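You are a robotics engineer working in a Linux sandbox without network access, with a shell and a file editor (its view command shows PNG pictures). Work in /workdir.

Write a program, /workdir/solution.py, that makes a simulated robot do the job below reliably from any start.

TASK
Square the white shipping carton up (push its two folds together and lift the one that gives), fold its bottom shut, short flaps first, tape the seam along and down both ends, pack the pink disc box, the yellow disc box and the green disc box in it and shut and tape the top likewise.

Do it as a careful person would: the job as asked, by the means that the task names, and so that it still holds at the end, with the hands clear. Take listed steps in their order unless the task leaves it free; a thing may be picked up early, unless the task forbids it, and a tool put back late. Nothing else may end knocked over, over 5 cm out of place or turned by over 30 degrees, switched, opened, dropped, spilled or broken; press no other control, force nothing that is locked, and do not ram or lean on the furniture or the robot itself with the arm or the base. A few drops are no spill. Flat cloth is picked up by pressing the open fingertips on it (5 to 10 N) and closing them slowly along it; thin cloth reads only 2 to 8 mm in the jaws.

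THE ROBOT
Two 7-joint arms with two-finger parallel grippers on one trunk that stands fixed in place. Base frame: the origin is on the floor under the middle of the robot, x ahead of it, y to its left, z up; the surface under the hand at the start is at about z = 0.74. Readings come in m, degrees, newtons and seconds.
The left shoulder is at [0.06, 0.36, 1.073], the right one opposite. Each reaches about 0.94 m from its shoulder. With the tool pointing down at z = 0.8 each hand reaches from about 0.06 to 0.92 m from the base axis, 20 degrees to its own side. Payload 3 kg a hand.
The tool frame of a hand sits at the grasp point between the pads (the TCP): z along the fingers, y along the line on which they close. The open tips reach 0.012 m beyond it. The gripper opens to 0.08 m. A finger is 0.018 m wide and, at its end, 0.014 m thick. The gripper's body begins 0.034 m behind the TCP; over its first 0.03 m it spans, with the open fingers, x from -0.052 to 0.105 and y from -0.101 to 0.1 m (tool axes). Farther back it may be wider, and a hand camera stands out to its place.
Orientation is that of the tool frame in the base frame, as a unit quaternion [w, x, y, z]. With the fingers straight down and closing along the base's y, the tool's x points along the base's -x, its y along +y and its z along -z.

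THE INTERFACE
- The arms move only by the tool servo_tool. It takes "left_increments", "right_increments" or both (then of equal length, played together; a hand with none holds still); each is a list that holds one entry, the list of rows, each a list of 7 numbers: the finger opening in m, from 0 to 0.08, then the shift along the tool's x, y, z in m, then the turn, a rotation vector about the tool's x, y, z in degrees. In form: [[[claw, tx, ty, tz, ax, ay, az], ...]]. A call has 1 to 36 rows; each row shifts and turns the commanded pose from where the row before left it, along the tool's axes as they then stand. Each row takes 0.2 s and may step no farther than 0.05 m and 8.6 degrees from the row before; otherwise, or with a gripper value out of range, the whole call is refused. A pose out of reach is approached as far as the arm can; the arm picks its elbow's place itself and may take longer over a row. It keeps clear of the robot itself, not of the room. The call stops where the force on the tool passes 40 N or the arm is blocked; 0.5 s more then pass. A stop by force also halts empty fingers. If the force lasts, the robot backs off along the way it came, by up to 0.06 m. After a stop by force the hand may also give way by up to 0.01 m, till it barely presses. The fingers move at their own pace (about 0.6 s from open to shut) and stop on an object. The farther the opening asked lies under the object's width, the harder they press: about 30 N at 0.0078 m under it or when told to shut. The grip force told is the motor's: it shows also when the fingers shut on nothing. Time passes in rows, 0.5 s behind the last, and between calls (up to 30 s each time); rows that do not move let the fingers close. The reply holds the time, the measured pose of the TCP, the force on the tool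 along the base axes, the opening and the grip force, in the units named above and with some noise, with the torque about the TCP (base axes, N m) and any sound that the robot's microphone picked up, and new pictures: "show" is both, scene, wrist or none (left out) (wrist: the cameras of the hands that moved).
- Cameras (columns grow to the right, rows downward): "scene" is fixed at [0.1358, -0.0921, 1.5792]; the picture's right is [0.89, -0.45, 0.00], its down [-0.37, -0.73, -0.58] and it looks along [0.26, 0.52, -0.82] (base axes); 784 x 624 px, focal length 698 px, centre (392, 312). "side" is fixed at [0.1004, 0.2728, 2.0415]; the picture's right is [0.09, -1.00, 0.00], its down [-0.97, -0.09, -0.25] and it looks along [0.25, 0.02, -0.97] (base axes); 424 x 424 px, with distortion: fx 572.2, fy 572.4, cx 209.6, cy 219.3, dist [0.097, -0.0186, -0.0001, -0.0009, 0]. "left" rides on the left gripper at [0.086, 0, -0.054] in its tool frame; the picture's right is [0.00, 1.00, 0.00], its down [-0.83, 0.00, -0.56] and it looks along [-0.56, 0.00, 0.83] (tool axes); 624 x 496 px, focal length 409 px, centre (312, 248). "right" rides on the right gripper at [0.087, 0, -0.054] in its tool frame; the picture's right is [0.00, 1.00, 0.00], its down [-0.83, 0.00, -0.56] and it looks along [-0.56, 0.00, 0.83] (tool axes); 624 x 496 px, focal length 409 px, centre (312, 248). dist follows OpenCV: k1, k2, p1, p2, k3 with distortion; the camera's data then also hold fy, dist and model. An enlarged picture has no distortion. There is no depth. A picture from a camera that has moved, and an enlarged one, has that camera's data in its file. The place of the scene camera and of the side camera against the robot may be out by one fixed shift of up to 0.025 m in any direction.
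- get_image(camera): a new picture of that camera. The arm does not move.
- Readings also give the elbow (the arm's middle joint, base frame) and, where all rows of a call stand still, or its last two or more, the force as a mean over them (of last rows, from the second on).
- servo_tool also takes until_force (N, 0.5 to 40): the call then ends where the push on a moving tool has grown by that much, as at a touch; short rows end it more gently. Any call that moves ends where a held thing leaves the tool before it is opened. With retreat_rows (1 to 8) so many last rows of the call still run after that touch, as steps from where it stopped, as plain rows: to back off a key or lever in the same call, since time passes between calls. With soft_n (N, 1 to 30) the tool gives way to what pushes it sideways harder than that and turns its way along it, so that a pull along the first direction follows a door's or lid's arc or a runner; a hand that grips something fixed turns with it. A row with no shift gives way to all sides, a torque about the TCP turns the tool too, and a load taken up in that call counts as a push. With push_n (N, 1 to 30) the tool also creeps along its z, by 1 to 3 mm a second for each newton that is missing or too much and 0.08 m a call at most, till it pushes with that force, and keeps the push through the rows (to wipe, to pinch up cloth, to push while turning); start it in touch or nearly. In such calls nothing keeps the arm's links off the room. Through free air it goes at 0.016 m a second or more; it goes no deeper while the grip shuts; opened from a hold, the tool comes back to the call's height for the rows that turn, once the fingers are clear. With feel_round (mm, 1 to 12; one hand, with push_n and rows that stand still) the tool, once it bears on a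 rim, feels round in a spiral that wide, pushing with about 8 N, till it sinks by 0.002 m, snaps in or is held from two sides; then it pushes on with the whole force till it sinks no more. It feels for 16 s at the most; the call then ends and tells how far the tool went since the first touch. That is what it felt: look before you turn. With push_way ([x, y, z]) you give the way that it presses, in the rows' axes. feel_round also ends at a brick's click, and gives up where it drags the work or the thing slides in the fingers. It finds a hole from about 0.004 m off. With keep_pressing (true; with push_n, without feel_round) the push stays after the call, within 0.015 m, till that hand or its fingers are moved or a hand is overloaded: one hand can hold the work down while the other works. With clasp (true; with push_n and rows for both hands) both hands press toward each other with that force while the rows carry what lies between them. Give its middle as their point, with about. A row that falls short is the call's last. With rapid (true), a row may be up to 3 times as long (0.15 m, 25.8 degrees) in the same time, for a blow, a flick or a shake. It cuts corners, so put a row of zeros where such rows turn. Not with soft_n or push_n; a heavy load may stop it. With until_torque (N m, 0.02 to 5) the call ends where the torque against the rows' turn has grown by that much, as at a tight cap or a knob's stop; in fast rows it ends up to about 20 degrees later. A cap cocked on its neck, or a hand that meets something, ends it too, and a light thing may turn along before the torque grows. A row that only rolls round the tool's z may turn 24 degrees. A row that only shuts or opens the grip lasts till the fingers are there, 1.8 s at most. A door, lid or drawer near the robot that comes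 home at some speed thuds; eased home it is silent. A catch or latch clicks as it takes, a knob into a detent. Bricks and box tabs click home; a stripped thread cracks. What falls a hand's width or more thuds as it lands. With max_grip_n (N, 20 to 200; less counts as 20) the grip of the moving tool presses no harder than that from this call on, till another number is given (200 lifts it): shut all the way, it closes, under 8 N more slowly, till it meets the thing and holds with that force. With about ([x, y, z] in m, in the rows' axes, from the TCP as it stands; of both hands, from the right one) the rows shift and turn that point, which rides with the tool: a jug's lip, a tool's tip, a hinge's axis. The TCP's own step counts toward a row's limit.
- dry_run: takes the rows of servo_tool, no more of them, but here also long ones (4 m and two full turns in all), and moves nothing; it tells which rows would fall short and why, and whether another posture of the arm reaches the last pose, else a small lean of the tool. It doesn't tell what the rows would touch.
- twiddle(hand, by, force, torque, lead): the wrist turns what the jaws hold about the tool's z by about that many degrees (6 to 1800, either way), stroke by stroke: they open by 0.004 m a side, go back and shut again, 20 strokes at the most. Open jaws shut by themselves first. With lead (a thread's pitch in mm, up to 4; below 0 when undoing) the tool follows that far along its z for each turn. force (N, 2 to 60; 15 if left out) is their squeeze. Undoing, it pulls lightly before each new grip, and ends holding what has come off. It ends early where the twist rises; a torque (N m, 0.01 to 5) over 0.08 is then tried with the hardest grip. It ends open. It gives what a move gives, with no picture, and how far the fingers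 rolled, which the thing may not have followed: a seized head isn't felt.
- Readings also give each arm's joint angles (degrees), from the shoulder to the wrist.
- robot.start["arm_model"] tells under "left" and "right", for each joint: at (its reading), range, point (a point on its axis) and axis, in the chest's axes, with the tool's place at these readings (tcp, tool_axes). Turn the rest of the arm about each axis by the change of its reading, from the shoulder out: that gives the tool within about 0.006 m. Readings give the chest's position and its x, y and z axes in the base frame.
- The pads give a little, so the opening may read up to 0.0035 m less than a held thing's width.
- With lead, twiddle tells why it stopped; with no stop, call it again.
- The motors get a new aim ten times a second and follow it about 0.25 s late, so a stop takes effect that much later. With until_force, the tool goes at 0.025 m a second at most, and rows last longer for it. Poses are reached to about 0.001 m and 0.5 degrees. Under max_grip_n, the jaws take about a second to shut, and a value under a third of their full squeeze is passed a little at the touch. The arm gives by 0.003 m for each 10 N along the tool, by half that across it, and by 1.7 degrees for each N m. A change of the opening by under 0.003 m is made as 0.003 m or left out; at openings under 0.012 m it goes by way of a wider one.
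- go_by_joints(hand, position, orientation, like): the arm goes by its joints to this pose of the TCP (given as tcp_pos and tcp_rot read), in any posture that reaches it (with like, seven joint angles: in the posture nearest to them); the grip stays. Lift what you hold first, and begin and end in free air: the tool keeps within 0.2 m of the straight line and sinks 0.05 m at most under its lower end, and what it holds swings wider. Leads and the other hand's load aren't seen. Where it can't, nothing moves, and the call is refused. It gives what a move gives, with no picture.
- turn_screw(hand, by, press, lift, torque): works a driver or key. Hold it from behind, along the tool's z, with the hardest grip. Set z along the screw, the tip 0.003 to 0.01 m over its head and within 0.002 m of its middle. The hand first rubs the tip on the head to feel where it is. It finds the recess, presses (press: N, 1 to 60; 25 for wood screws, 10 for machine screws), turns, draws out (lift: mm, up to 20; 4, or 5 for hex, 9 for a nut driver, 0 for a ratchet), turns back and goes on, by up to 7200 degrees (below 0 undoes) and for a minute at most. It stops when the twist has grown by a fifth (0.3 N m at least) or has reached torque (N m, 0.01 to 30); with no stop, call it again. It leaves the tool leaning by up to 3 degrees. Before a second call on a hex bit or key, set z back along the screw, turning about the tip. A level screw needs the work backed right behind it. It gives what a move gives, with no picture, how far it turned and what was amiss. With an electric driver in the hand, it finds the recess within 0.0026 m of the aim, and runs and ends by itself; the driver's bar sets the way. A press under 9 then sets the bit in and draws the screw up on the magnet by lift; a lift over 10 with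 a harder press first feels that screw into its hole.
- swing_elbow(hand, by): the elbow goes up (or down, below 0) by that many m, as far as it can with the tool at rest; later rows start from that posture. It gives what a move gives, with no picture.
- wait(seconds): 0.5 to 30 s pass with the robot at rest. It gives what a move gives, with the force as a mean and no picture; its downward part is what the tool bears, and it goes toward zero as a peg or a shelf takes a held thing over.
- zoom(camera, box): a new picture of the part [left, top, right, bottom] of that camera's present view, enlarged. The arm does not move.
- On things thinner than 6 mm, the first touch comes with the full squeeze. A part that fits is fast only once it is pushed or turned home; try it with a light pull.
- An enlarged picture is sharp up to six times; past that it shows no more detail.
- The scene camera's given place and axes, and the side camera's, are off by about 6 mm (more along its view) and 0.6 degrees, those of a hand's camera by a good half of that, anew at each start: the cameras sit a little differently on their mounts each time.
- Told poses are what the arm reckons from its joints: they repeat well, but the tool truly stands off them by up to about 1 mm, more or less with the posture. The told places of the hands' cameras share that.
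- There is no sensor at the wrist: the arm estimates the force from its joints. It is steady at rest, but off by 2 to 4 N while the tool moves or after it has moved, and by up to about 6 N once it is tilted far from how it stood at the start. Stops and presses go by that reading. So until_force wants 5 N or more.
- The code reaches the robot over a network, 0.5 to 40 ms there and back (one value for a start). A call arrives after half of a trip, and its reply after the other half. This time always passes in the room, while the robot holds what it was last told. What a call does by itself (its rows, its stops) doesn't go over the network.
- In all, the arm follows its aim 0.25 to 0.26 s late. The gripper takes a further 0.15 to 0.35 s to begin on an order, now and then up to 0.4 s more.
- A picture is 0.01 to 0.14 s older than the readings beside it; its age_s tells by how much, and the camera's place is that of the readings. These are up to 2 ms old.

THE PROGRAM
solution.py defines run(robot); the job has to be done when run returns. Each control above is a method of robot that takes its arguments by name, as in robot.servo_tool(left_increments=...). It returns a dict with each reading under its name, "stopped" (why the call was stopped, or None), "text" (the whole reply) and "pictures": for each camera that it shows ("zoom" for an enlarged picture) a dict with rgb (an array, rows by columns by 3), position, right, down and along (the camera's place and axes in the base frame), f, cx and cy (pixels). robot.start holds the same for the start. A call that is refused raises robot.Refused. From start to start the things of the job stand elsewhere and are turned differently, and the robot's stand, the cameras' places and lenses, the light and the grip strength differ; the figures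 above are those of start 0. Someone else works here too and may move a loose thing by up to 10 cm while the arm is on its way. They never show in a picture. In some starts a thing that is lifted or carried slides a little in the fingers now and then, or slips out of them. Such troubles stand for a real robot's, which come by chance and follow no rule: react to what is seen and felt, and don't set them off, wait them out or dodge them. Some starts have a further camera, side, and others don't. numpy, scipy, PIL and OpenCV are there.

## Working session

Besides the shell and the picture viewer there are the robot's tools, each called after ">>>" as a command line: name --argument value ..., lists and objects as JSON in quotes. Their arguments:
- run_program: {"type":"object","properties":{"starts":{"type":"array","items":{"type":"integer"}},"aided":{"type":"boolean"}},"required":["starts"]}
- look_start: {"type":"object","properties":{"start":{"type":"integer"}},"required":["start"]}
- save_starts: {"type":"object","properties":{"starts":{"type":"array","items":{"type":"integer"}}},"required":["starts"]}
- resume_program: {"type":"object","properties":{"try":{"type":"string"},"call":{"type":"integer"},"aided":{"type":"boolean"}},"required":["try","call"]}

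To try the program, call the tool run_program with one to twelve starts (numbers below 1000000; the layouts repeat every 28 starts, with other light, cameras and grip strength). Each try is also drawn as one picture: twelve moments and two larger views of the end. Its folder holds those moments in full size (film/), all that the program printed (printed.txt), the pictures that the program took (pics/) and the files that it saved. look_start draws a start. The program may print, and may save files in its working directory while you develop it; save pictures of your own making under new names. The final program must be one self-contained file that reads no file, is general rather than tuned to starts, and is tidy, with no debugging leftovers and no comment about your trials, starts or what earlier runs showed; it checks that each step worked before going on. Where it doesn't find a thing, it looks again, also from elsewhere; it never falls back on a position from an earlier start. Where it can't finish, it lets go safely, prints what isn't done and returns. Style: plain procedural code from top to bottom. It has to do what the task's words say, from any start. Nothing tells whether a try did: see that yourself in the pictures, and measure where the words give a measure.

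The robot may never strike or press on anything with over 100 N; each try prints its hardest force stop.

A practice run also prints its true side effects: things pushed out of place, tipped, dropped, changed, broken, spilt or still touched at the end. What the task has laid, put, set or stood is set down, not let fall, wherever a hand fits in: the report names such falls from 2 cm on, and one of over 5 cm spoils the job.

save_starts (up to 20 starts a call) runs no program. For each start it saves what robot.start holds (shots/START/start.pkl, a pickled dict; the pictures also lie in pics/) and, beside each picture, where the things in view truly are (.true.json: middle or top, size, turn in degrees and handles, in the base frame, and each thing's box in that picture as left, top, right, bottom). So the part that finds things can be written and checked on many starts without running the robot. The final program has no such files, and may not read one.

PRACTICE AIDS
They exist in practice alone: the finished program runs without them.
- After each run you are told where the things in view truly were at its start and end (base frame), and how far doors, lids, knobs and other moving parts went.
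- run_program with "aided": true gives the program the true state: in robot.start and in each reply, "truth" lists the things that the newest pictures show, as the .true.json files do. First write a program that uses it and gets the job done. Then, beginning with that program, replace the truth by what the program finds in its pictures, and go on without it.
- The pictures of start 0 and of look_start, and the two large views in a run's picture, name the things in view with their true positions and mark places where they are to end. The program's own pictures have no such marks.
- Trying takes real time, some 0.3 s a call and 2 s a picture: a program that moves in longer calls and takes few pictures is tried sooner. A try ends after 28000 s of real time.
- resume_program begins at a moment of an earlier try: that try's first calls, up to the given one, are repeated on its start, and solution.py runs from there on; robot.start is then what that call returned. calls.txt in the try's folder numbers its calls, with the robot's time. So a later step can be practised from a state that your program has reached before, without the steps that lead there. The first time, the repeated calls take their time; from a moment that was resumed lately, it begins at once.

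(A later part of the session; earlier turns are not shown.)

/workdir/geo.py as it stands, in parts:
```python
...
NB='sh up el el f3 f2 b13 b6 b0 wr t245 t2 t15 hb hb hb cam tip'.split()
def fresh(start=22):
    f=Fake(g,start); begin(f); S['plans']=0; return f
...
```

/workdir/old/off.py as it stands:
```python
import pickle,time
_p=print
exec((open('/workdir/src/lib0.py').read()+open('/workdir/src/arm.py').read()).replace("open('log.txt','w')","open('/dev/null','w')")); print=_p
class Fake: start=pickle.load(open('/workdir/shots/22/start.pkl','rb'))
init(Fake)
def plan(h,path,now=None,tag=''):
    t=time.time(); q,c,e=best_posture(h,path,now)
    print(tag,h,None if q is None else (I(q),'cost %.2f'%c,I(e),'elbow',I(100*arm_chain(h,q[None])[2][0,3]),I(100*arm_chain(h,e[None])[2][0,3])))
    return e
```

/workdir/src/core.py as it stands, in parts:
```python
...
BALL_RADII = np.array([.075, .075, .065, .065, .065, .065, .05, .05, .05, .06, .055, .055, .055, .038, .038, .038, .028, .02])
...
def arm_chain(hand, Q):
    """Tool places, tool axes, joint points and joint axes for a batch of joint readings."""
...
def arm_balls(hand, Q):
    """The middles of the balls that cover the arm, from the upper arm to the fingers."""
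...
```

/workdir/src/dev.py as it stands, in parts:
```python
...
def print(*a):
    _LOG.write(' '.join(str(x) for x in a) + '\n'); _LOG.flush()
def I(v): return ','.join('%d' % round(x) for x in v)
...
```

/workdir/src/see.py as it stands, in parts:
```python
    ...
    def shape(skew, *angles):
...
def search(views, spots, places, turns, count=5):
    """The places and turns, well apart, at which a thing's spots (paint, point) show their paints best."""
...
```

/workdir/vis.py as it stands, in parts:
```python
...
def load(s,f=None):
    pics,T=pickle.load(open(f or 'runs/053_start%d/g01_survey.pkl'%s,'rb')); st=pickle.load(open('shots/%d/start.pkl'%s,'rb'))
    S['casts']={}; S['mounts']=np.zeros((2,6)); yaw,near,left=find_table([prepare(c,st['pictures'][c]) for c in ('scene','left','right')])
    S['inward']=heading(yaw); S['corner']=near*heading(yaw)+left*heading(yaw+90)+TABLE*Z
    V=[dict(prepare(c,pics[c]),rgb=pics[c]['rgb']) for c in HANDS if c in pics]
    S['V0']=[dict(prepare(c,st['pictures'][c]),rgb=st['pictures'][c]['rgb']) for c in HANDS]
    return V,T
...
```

```bash
cd /workdir; f(){ echo "######## $1"; grep -E "^== |work |flat |table|reach|\[snag|SNAG|!!|^    -1|lying|lyin|shift" runs/065_start$1/log.txt | grep -v "SNAG not\|== [0-5] " | cut -c1-${3:-210} | head -$2; }; f 0 7; f 9 12 170; f 17 9 170; f 1 14 330; f 2 12 420; f 3 12 420
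```

```text
######## 0
   table 218,638,0
   work 422,74,12 1.5+5.6 n=46 gaps 111,154,248,17,21 1.2,1.6,0.6,0.4,0.8,0.0,0.9,0.0
   flat 368,173,-20 1.5+2.3 n=15 gaps 68,56,159,22,81 0.0,0.6,1.6
  see lyinslee 388,217,-21,18,-3,0,1,-2 q0.59 err -2,-1,-1
SNAG Trouble while trying to stand it bottom up: the right arm has no posture for the next move.
[snag] t=148.4 | L p=192,289,1279 e=0,0,0 F=0,0,-1 q=20,-75,1,140,4,106,-21 | R p=351,-95,1201 e=0,-1,0 F=1,2,-1 q=34,-31,6,130,4,79,-28
  see lyinslee 388,217,-21,17,-3,1,1,-2 q0.59 err -2,-2,-1
######## 9
   table 370,589,0
   work 573,79,0 1.1+0.7 n=13 gaps 36,126,99,17,56 0.1,0.3,0.0,0.1,0.0,0.0,0.0,0.1
   flat 504,169,-20 3.1+2.2 n=50 gaps -16,84,51,32,152 0.0,0.6,1.6
   shift pink 485,358,-14 505,438,-14 askew 0
  see lyinslee 520,218,342,17,-4,0,0,-1 q0.55 err -2,-1,0
   reach right rank 1.6 J 118,34,-50,92,-41,78,-89 -> 48,45,-28,70,29,94,-161 
  again lyinslee 521,217,342,17,0,-2,0,9 q0.63 err -1,-2,0
     !! t=192.7 right hand out of reach, approached as far as the arm can: row 3 (row 3: the arm would meet the other arm; short by 0.025 m and 0.
     !! t=193.5 right hand out of reach, approached as far as the arm can: row 1 (row 1: the arm would meet the other arm; short by 0.019 m and 0.
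     !! t=194.2 right hand out of reach, approached as far as the arm can: row 1 (row 1: the arm would meet the other arm; short by 0.019 m and 0.
SNAG Trouble while trying to stand it bottom up: the right hand does not reach its place.
[snag] t=194.2 | L p=393,338,1280 e=0,0,1 F=1,-4,-1 q=13,-42,-8,127,1,89,-49 | R p=360,214,1028 e=0,0,0 F=-2,-1,-2 q=113,37,-43,96,-42,74,-81
######## 17
   table 371,590,0
   work 501,170,6 0.2+1.2 n=14 gaps 56,160,49,42,100 0.1,0.6,0.0,0.0,0.2,0.0,0.2,0.0
   flat 489,170,-5 0.9+2.2 n=44 gaps 93,113,24,18,146 0.0,0.6,1.6
     !! t=151.0 stopped in row 16 (right hand): the force on the tool passed its limit at 40 N (the readings are from after the stop); the command
SNAG Trouble while trying to square the carton up: a move was stopped: stopped in row 16 (right hand): the force on the tool passed its limit at 40 N (the readings are fr
[snag] t=151.0 | L p=505,338,943 e=0,0,0 F=0,1,1 q=-7,-6,10,146,2,39,87 | R p=487,109,754 e=0,0,0 F=-3,-1,1 q=26,44,22,116,13,6,-59
  see lyinslee 497,220,-5,17,-4,4,2,1 q0.63 err 0,-1,-1
  again lyinslee 499,220,-5,18,-2,1,3,-1 q0.53 err 2,-1,-1
     !! t=175.8 right hand out of reach, approached as far as the arm can: row 3 (row 3: the arm would meet the other arm; short by 0.036 m and 0.
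######## 1
   table 418,588,0
   work 551,60,6 0.6+0.9 n=9 gaps 23,142,30,53,57 0.2,0.3,0.0,0.4,0.0,0.0,0.0,0.0
   flat 524,93,-5 0.8+2.2 n=32 gaps 25,147,37,20,141 0.0,0.6,1.6
     !! t=128.5 stopped in row 16 (right hand): the force on the tool passed its limit at 40 N (the readings are from after the stop); the command
SNAG Trouble while trying to square the carton up: a move was stopped: stopped in row 16 (right hand): the force on the tool passed its limit at 40 N (the readings are from after the stop); the commanded pose is now the measured one.
[snag] t=128.5 | L p=540,264,942 e=0,0,0 F=1,2,2 q=11,1,1,138,0,41,97 | R p=521,33,755 e=0,0,0 F=1,-1,2 q=32,40,11,118,50,12,-94
  see lyinslee 529,144,-5,17,-3,0,1,1 q0.58 err -3,-1,0
  again lyinslee 532,144,-5,18,2,0,1,-2 q0.63 err 0,-2,0
== 6 tape the bottom t=286 call=91 g=12 cpu=34
     !! t=294.3 stopped in row 6 (right hand): the force on the tool passed its limit at 40 N (the readings are from after the stop) (hand on the 
SNAG Trouble while trying to tape the bottom: a move was stopped: stopped in row 6 (right hand): the force on the tool passed its limit at 40 N (the readings are from after the stop) (hand on the other arm); the commanded pose is now the measured one.
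[snag] t=294.3 | L p=463,52,1089 e=5,7,-6 F=-1,1,0 q=30,-5,7,121,2,68,52 | R p=531,-124,1163 e=0,0,0 F=0,0,0 q=23,-10,4,118,1,65,-11
     !! t=311.6 stopped in row 4 (right hand): the force on the tool passed its limit at 40 N (the readings are from after the stop); the commande
SNAG Trouble while trying to tape the bottom: a move was stopped: stopped in row 4 (right hand): the force on the tool passed its limit at 40 N (the readings are from after the stop); the commanded pose is now the measured one.
######## 2
   table 419,536,0
   work 551,134,0 0.3+1.0 n=10 gaps 27,32,138,59,128 0.1,0.7,0.2,0.0,0.0,0.0,0.0,0.0
   flat 569,131,-20 2.6+2.2 n=50 gaps -16,28,74,27,157 0.0,0.6,1.6
   shift pink 602,332,118 622,432,133 askew 0
  see lyinslee 586,176,-18,17,-2,-1,1,2 q0.63 err -2,-1,0
  again lyinslee 588,174,-18,17,3,-4,3,0 q0.64 err 0,-3,0
   reach right rank 1.7 J -42,-39,87,113,32,61,-33 -> -63,-54,113,117,47,29,-38 
== 6 tape the bottom t=316 call=110 g=15 cpu=43
   reach left rank 2.9 J 27,-17,4,133,1,64,35 -> 61,13,-51,135,71,52,-128 
SNAG Trouble while trying to tape the bottom: the tape gun does not sit in the hand.
    -121,-48:-4,-3 -120,-48:-3,-4 -118,-48:-3,-3 -116,-48:-2,-3 -115,-48:0,-3 -113,-48:1,-3 -112,-48:0,-3 -110,-48:1,-2r -109,-3:1,-2rr -99,10:3,1r -85,10:6,6 -60,9:7,13
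[snag] t=377.9 | L p=454,130,923 e=1,0,4 F=-1,-1,11 q=24,-2,6,145,0,36,35 | R p=660,144,1097 e=5,-2,10 F=8,-3,13 g=26.2 q=8,37,29,85,76,55,74
######## 3
   table 318,541,0
   work 450,103,6 0.3+3.3 n=11 gaps 50,56,175,41,42 0.5,1.2,0.1,0.3,0.5,0.0,0.6,0.0
   flat 438,121,0 0.4+2.3 n=50 gaps 68,43,103,34,116 0.0,0.6,1.6
  see lyinslee 437,170,3,17,-4,0,1,0 q0.58 err -3,0,0
  again lyinslee 439,163,3,19,-1,-1,-4,1 q0.52 err 0,-6,0
== 6 tape the bottom t=284 call=92 g=11 cpu=38
   reach left rank 3.9 J -5,-36,41,141,24,70,32 -> 44,-6,-22,153,76,32,-125 
SNAG Trouble while trying to tape the bottom: the tape gun does not sit in the hand.
    -121,-48:0,-4 -120,-48:-1,-2 -118,-48:0,-2 -116,-48:-1,-3 -115,-48:-1,-5 -113,-48:1,-4 -112,-48:0,-5 -110,-48:3,-3 -109,-48:3,-4 -107,-48:3,-2 -107,-3:2,-4rr -97,10:4,4r -85,10:6,7 -60,10:8,17
[snag] t=348.5 | L p=362,91,924 e=0,-1,4 F=-2,1,11 q=-9,-15,54,154,21,37,38 | R p=565,127,1097 e=4,-1,10 F=8,1,17 g=26.5 q=15,22,18,104,86,64,66
     !! t=361.8 heard: snap
SNAG Trouble while trying to tape the bottom: the arms have no postures for the next move.
```

```bash
cd /workdir; cat > t11.py <<'E'
import pickle,sys,cv2,numpy as np,re,glob
out=[]
for f in sys.argv[1:]:
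    g=int(re.search(r'== 6 .* g=(\d+)',open('runs/%s/log.txt'%f).read()).group(1)); row=[]
    for n in (g+4,g+5):
        pics,T,K=pickle.load(open('runs/%s/g%02d.pkl'%(f,n),'rb')); im=pics['right']['rgb'][:,:,::-1].copy(); cv2.putText(im,'%s g%d'%(f,n),(5,20),0,.7,(0,255,255),2); row.append(cv2.resize(im,None,fx=.64,fy=.64,interpolation=cv2.INTER_AREA))
        print(f,n,T.get('red tape gun'))
    out.append(np.vstack(row))
cv2.imwrite('v/a.png',np.hstack(out))
E
python3 t11.py 065_start2 065_start3 065_start4 065_start10 | cut -c1-260; for s in 4 10; do grep -E "^    -1" runs/065_start$s/log.txt; done; for s in 2 3 4 10; do grep -A8 "== 6" runs/065_start$s/log.txt | grep again; done
```

```text
065_start2 19 {'name': 'red tape gun', 'centre': [0.74, 0.003, 1.072], 'size': [0.307, 0.125, 0.058], 'yaw': -180.0, 'tilt': 91, 'foot_top_z': [0.911, 1.233], 'handles': [[0.735, 0.002, 1.167]]}
    -121,-48:-3,-2 -120,-48:-4,-2 -118,-48:-4,-2 -116,-48:-2,-2 -115,-48:0,-2 -113,-48:1,-2 -112,-48:2,-2 -112,-3:1,-3rr -102,10:2,1r -85,10:-1,6r -60,10:-1,4r -30,9:-1,5r 0,9:-2,5r 30,9:-2,8rr 60,9:-2,9r 96,10:-2,4rr 120,3:-3,-3 120,-8:-2,-3 118,-8:-3,-3 117,-8:-3,-3 115,-8:-3,-3 114,-8:-4,-3 112,-8:-5,-2 111,-8:-6,-3r 109,-8:-7,-2 108,-8:-8,-2 108,-48:-8,-3r 109,-48:-7,-5 109,-48:-7,-3 109,-48:-8,-3s
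    -121,-48:-1,1 -120,-48:-2,0 -118,-48:-3,0 -116,-48:-1,0 -115,-48:0,-2 -113,-48:1,-2 -112,-48:1,0r -111,-3:1,0r -101,10:4,4r -85,10:-1,8r -60,10:0,7r -30,9:-1,9r 0,9:-1,6r 30,9:-1,10rr 60,9:2,13r 96,10:-1,8rr 120,3:0,2 120,-8:-3,2 118,-8:-2,2 117,-8:-2,1 115,-8:-1,1 114,-8:-1,1 112,-8:-4,-1 111,-8:-7,-1r 109,-8:-9,0 109,-48:-5,4r 110,-48:-6,0 110,-48:-3,0 110,-48:-4,0s
  again stanslee 527,136,5,0,87,82,52,53 q0.76 err -2,-2,0
  again tapegun 658,-160,31 q0.82 err -1,-1,0
  again stanslee 433,108,11,1,84,79,53,50 q0.64 err -4,2,0
  again tapegun 516,-197,3 q0.70 err -4,1,0
  again stanslee 504,130,11,0,81,83,52,52 q0.76 err 0,-1,0
  again tapegun 587,-134,9 q0.74 err -2,2,-1
  again stanslee 514,32,4,0,86,81,53,51 q0.73 err -1,0,0
  again tapegun 614,-161,16 q0.72 err -2,1,-1Traceback (most recent call last):
  File "/workdir/t11.py", line 6, in <module>
    pics,T,K=pickle.load(open('runs/%s/g%02d.pkl'%(f,n),'rb')); im=pics['right']['rgb'][:,:,::-1].copy(); cv2.putText(im,'%s g%d'%(f,n),(5,20),0,.7,(0,255,255),2); row.append(cv2.resize(im,None,fx=.64,fy=.64,interpolation=cv2.INTER_AREA))
                                                                   ~~~~^^^^^^^^^
KeyError: 'right'
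```

View /workdir/v/a.png

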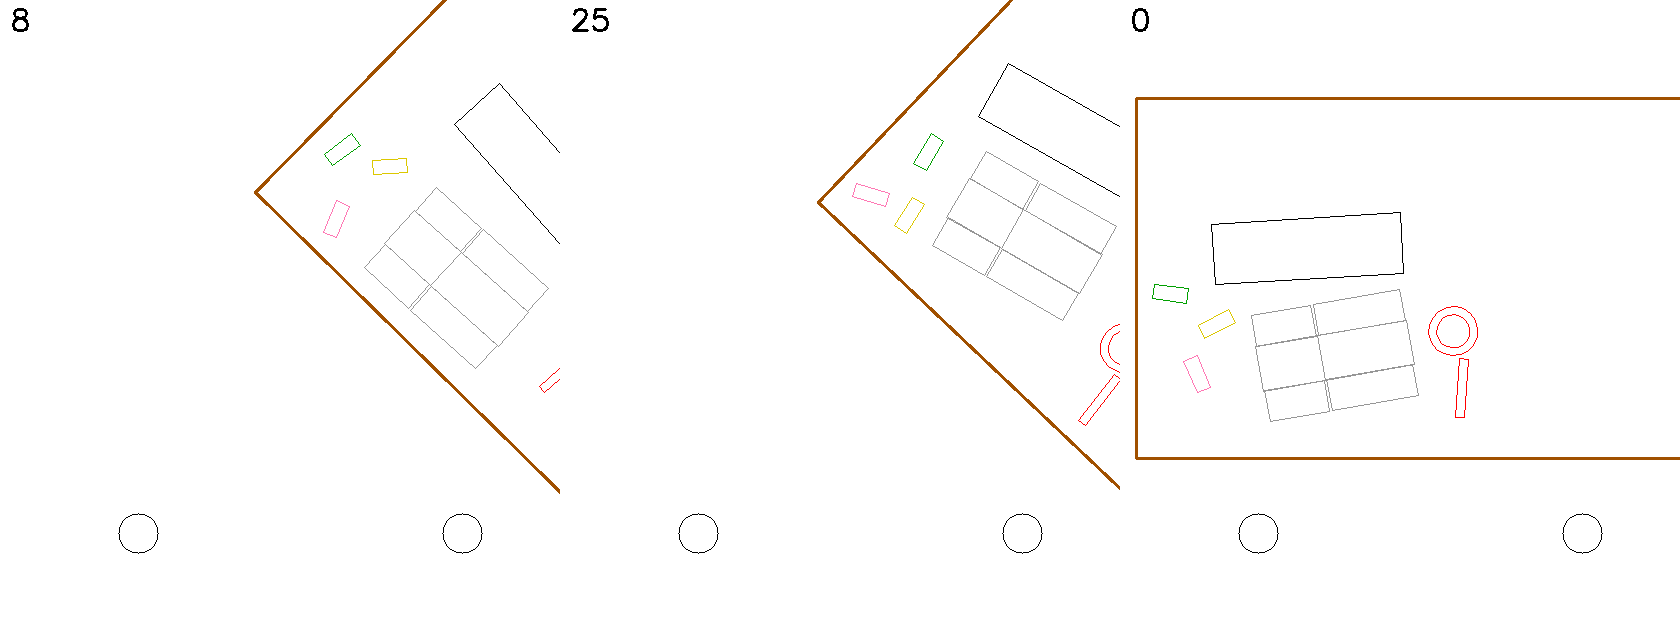

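```bash
cd /workdir; sed -i 's/(g+4,g+5)/(g+4,)/' t11.py; python3 t11.py 065_start2 065_start3 065_start4 065_start10 | cut -c1-260; grep -E "<snag>|\[snag" -m2 runs/065_start2/log.txt | cut -c1-100; python3 - <<'E'
import cv2,glob,numpy as np
a=cv2.imread('/workdir/v/a.png')
ims=[cv2.imread(sorted(glob.glob('/workdir/runs/065_start%d/s*_snag.png'%s))[0]) for s in (2,3)]
b=np.hstack(ims); b=cv2.resize(b,(a.shape[1],int(b.shape[0]*a.shape[1]/b.shape[1])))
cv2.imwrite('/workdir/v/a.png',np.vstack([a,b]))
E
```

```text
065_start2 19 {'name': 'red tape gun', 'centre': [0.74, 0.003, 1.072], 'size': [0.307, 0.125, 0.058], 'yaw': -180.0, 'tilt': 91, 'foot_top_z': [0.911, 1.233], 'handles': [[0.735, 0.002, 1.167]]}
065_start3 15 {'name': 'red tape gun', 'centre': [0.659, -0.003, 1.072], 'size': [0.307, 0.125, 0.058], 'yaw': -176.0, 'tilt': 91, 'foot_top_z': [0.911, 1.233], 'handles': [[0.654, -0.006, 1.167]]}
065_start4 15 {'name': 'red tape gun', 'centre': [0.727, 0.022, 1.071], 'size': [0.307, 0.125, 0.058], 'yaw': -170.0, 'tilt': 90, 'foot_top_z': [0.911, 1.232], 'handles': [[0.722, 0.021, 1.166]]}
065_start10 19 {'name': 'red tape gun', 'centre': [0.723, -0.103, 1.072], 'size': [0.307, 0.125, 0.058], 'yaw': -180.0, 'tilt': 91, 'foot_top_z': [0.911, 1.233], 'handles': [[0.719, -0.105, 1.167]]}
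   <snag> rbf=90 rw=90 bbf=90 fbf=90 lbf=90 ftf=2 | C 522,209,860 yaw -175 tilt 90
[snag] t=377.9 | L p=454,130,923 e=1,0,4 F=-1,-1,11 q=24,-2,6,145,0,36,35 | R p=660,144,1097 e=5,-2,
```

View /workdir/v/a.png

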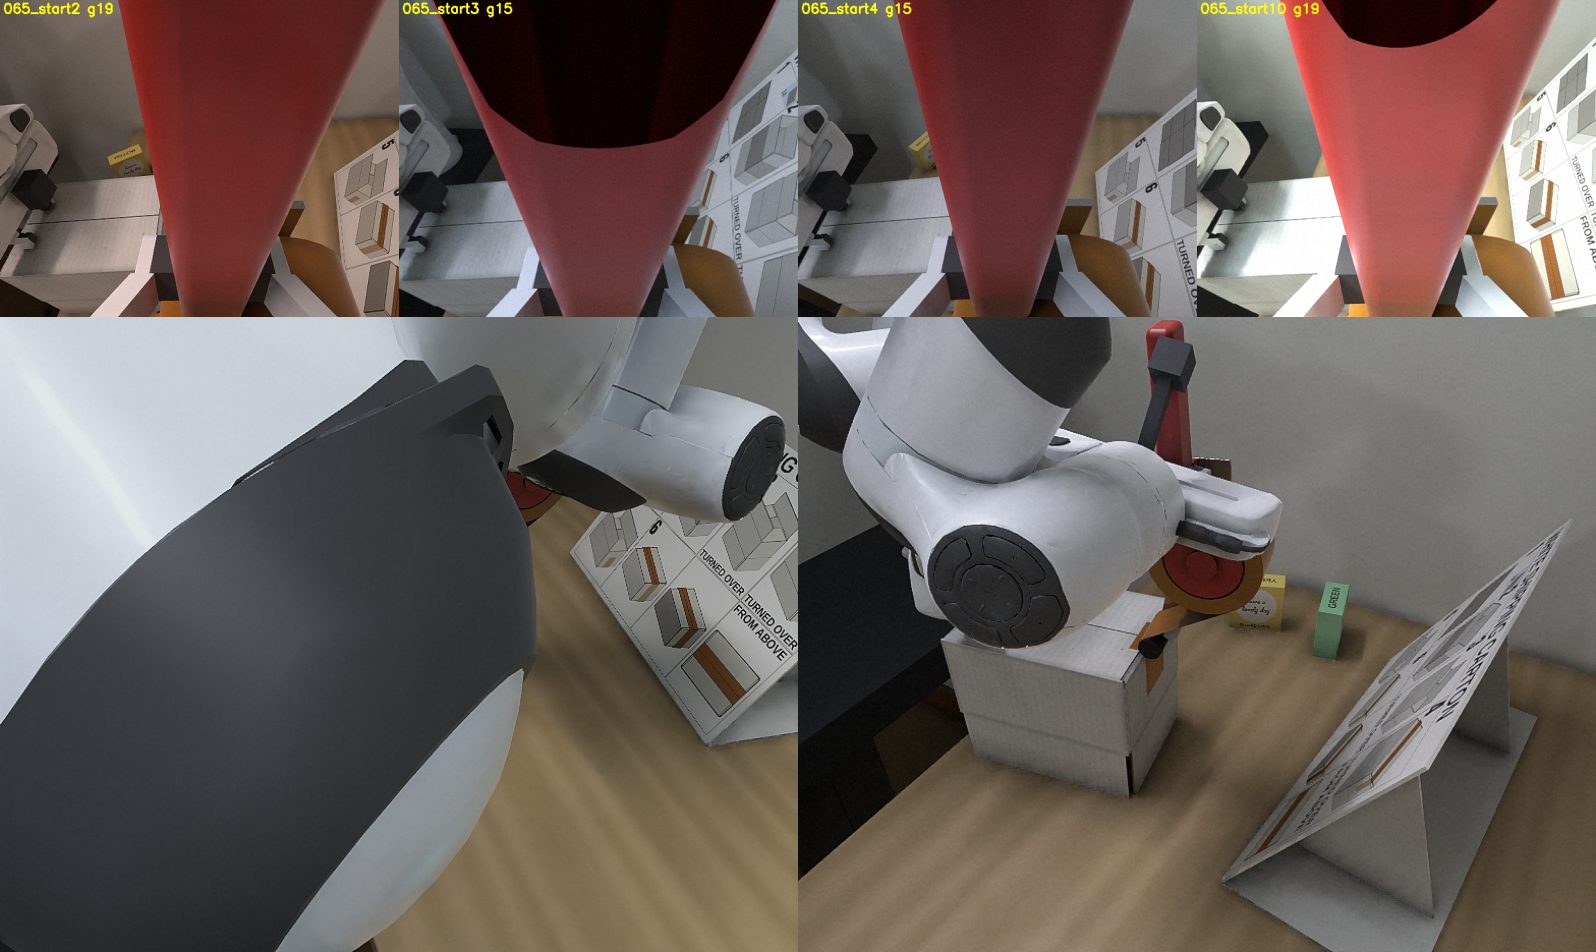

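```bash
cd /workdir; grep -h "\[snag" runs/065_start17/log.txt | sed -n 2p; cat > t12.py <<'E'
from geo import *
fresh(9)
def G(ql,qr):
    a,b=arm_balls('left',np.array([ql],float))[0],arm_balls('right',np.array([qr],float))[0]
    D=np.linalg.norm(a[:,None]-b[None],axis=2)-BALL_RADII[:,None]-BALL_RADII
    for k in np.argsort(D,axis=None)[:3]: i,j=np.unravel_index(k,D.shape); print('  L',NB[i],I(a[i]*1e3),'R',NB[j],I(b[j]*1e3),'%d'%(D[i,j]*1e3))
    sh=np.array([.06,.36,1.073]); d=np.linalg.norm(b-sh,axis=1)-BALL_RADII; print('  shoulder',NB[d.argmin()],'%d'%(d.min()*1e3))
G([13,-42,-8,127,1,89,-49],[113,37,-43,96,-42,74,-81])
print('17 short'); G([19,56,5,27,0,112,-96],[41,4,10,111,-15,58,-1])
print('1 hit'); G([30,-5,7,121,2,68,52],[23,-10,4,118,1,65,-11])
print(np.round(arm_chain('left',np.zeros((1,7)))[2][0],3))
E
python3 t12.py
```

```text
[snag] t=177.3 | L p=296,409,1279 e=0,0,0 F=-1,0,1 q=8,-59,-12,135,-4,98,-49 | R p=342,181,1040 e=0,0,0 F=-1,-2,0 q=42,22,42,112,-80,88,-69
  L sh -43,384,1191 R t245 152,311,1129 86
  L hb 333,305,1349 R b0 210,241,1219 101
  L hb 333,305,1349 R b6 185,196,1251 120
  shoulder t245 63
17 short
  L el 330,207,1185 R hb 392,123,1157 4
  L f2 512,196,1286 R t15 428,90,1250 19
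  L f2 512,196,1286 R t2 416,91,1298 22
  shoulder hb 378
1 hit
  L hb 487,-18,1155 R hb 482,-67,1232 15
  L t15 474,45,1238 R hb 482,-67,1232 19
  L t2 477,44,1288 R hb 482,-67,1232 31
  shoulder hb 582
[[ 0.06   0.36   1.073]
 [ 0.06   0.36   1.073]
 [ 0.06   0.36   1.389]
 [ 0.143  0.36   1.389]
 [ 0.06   0.36   1.773]
 [ 0.06   0.36   1.773]
 [-0.028  0.36   1.88 ]]
```

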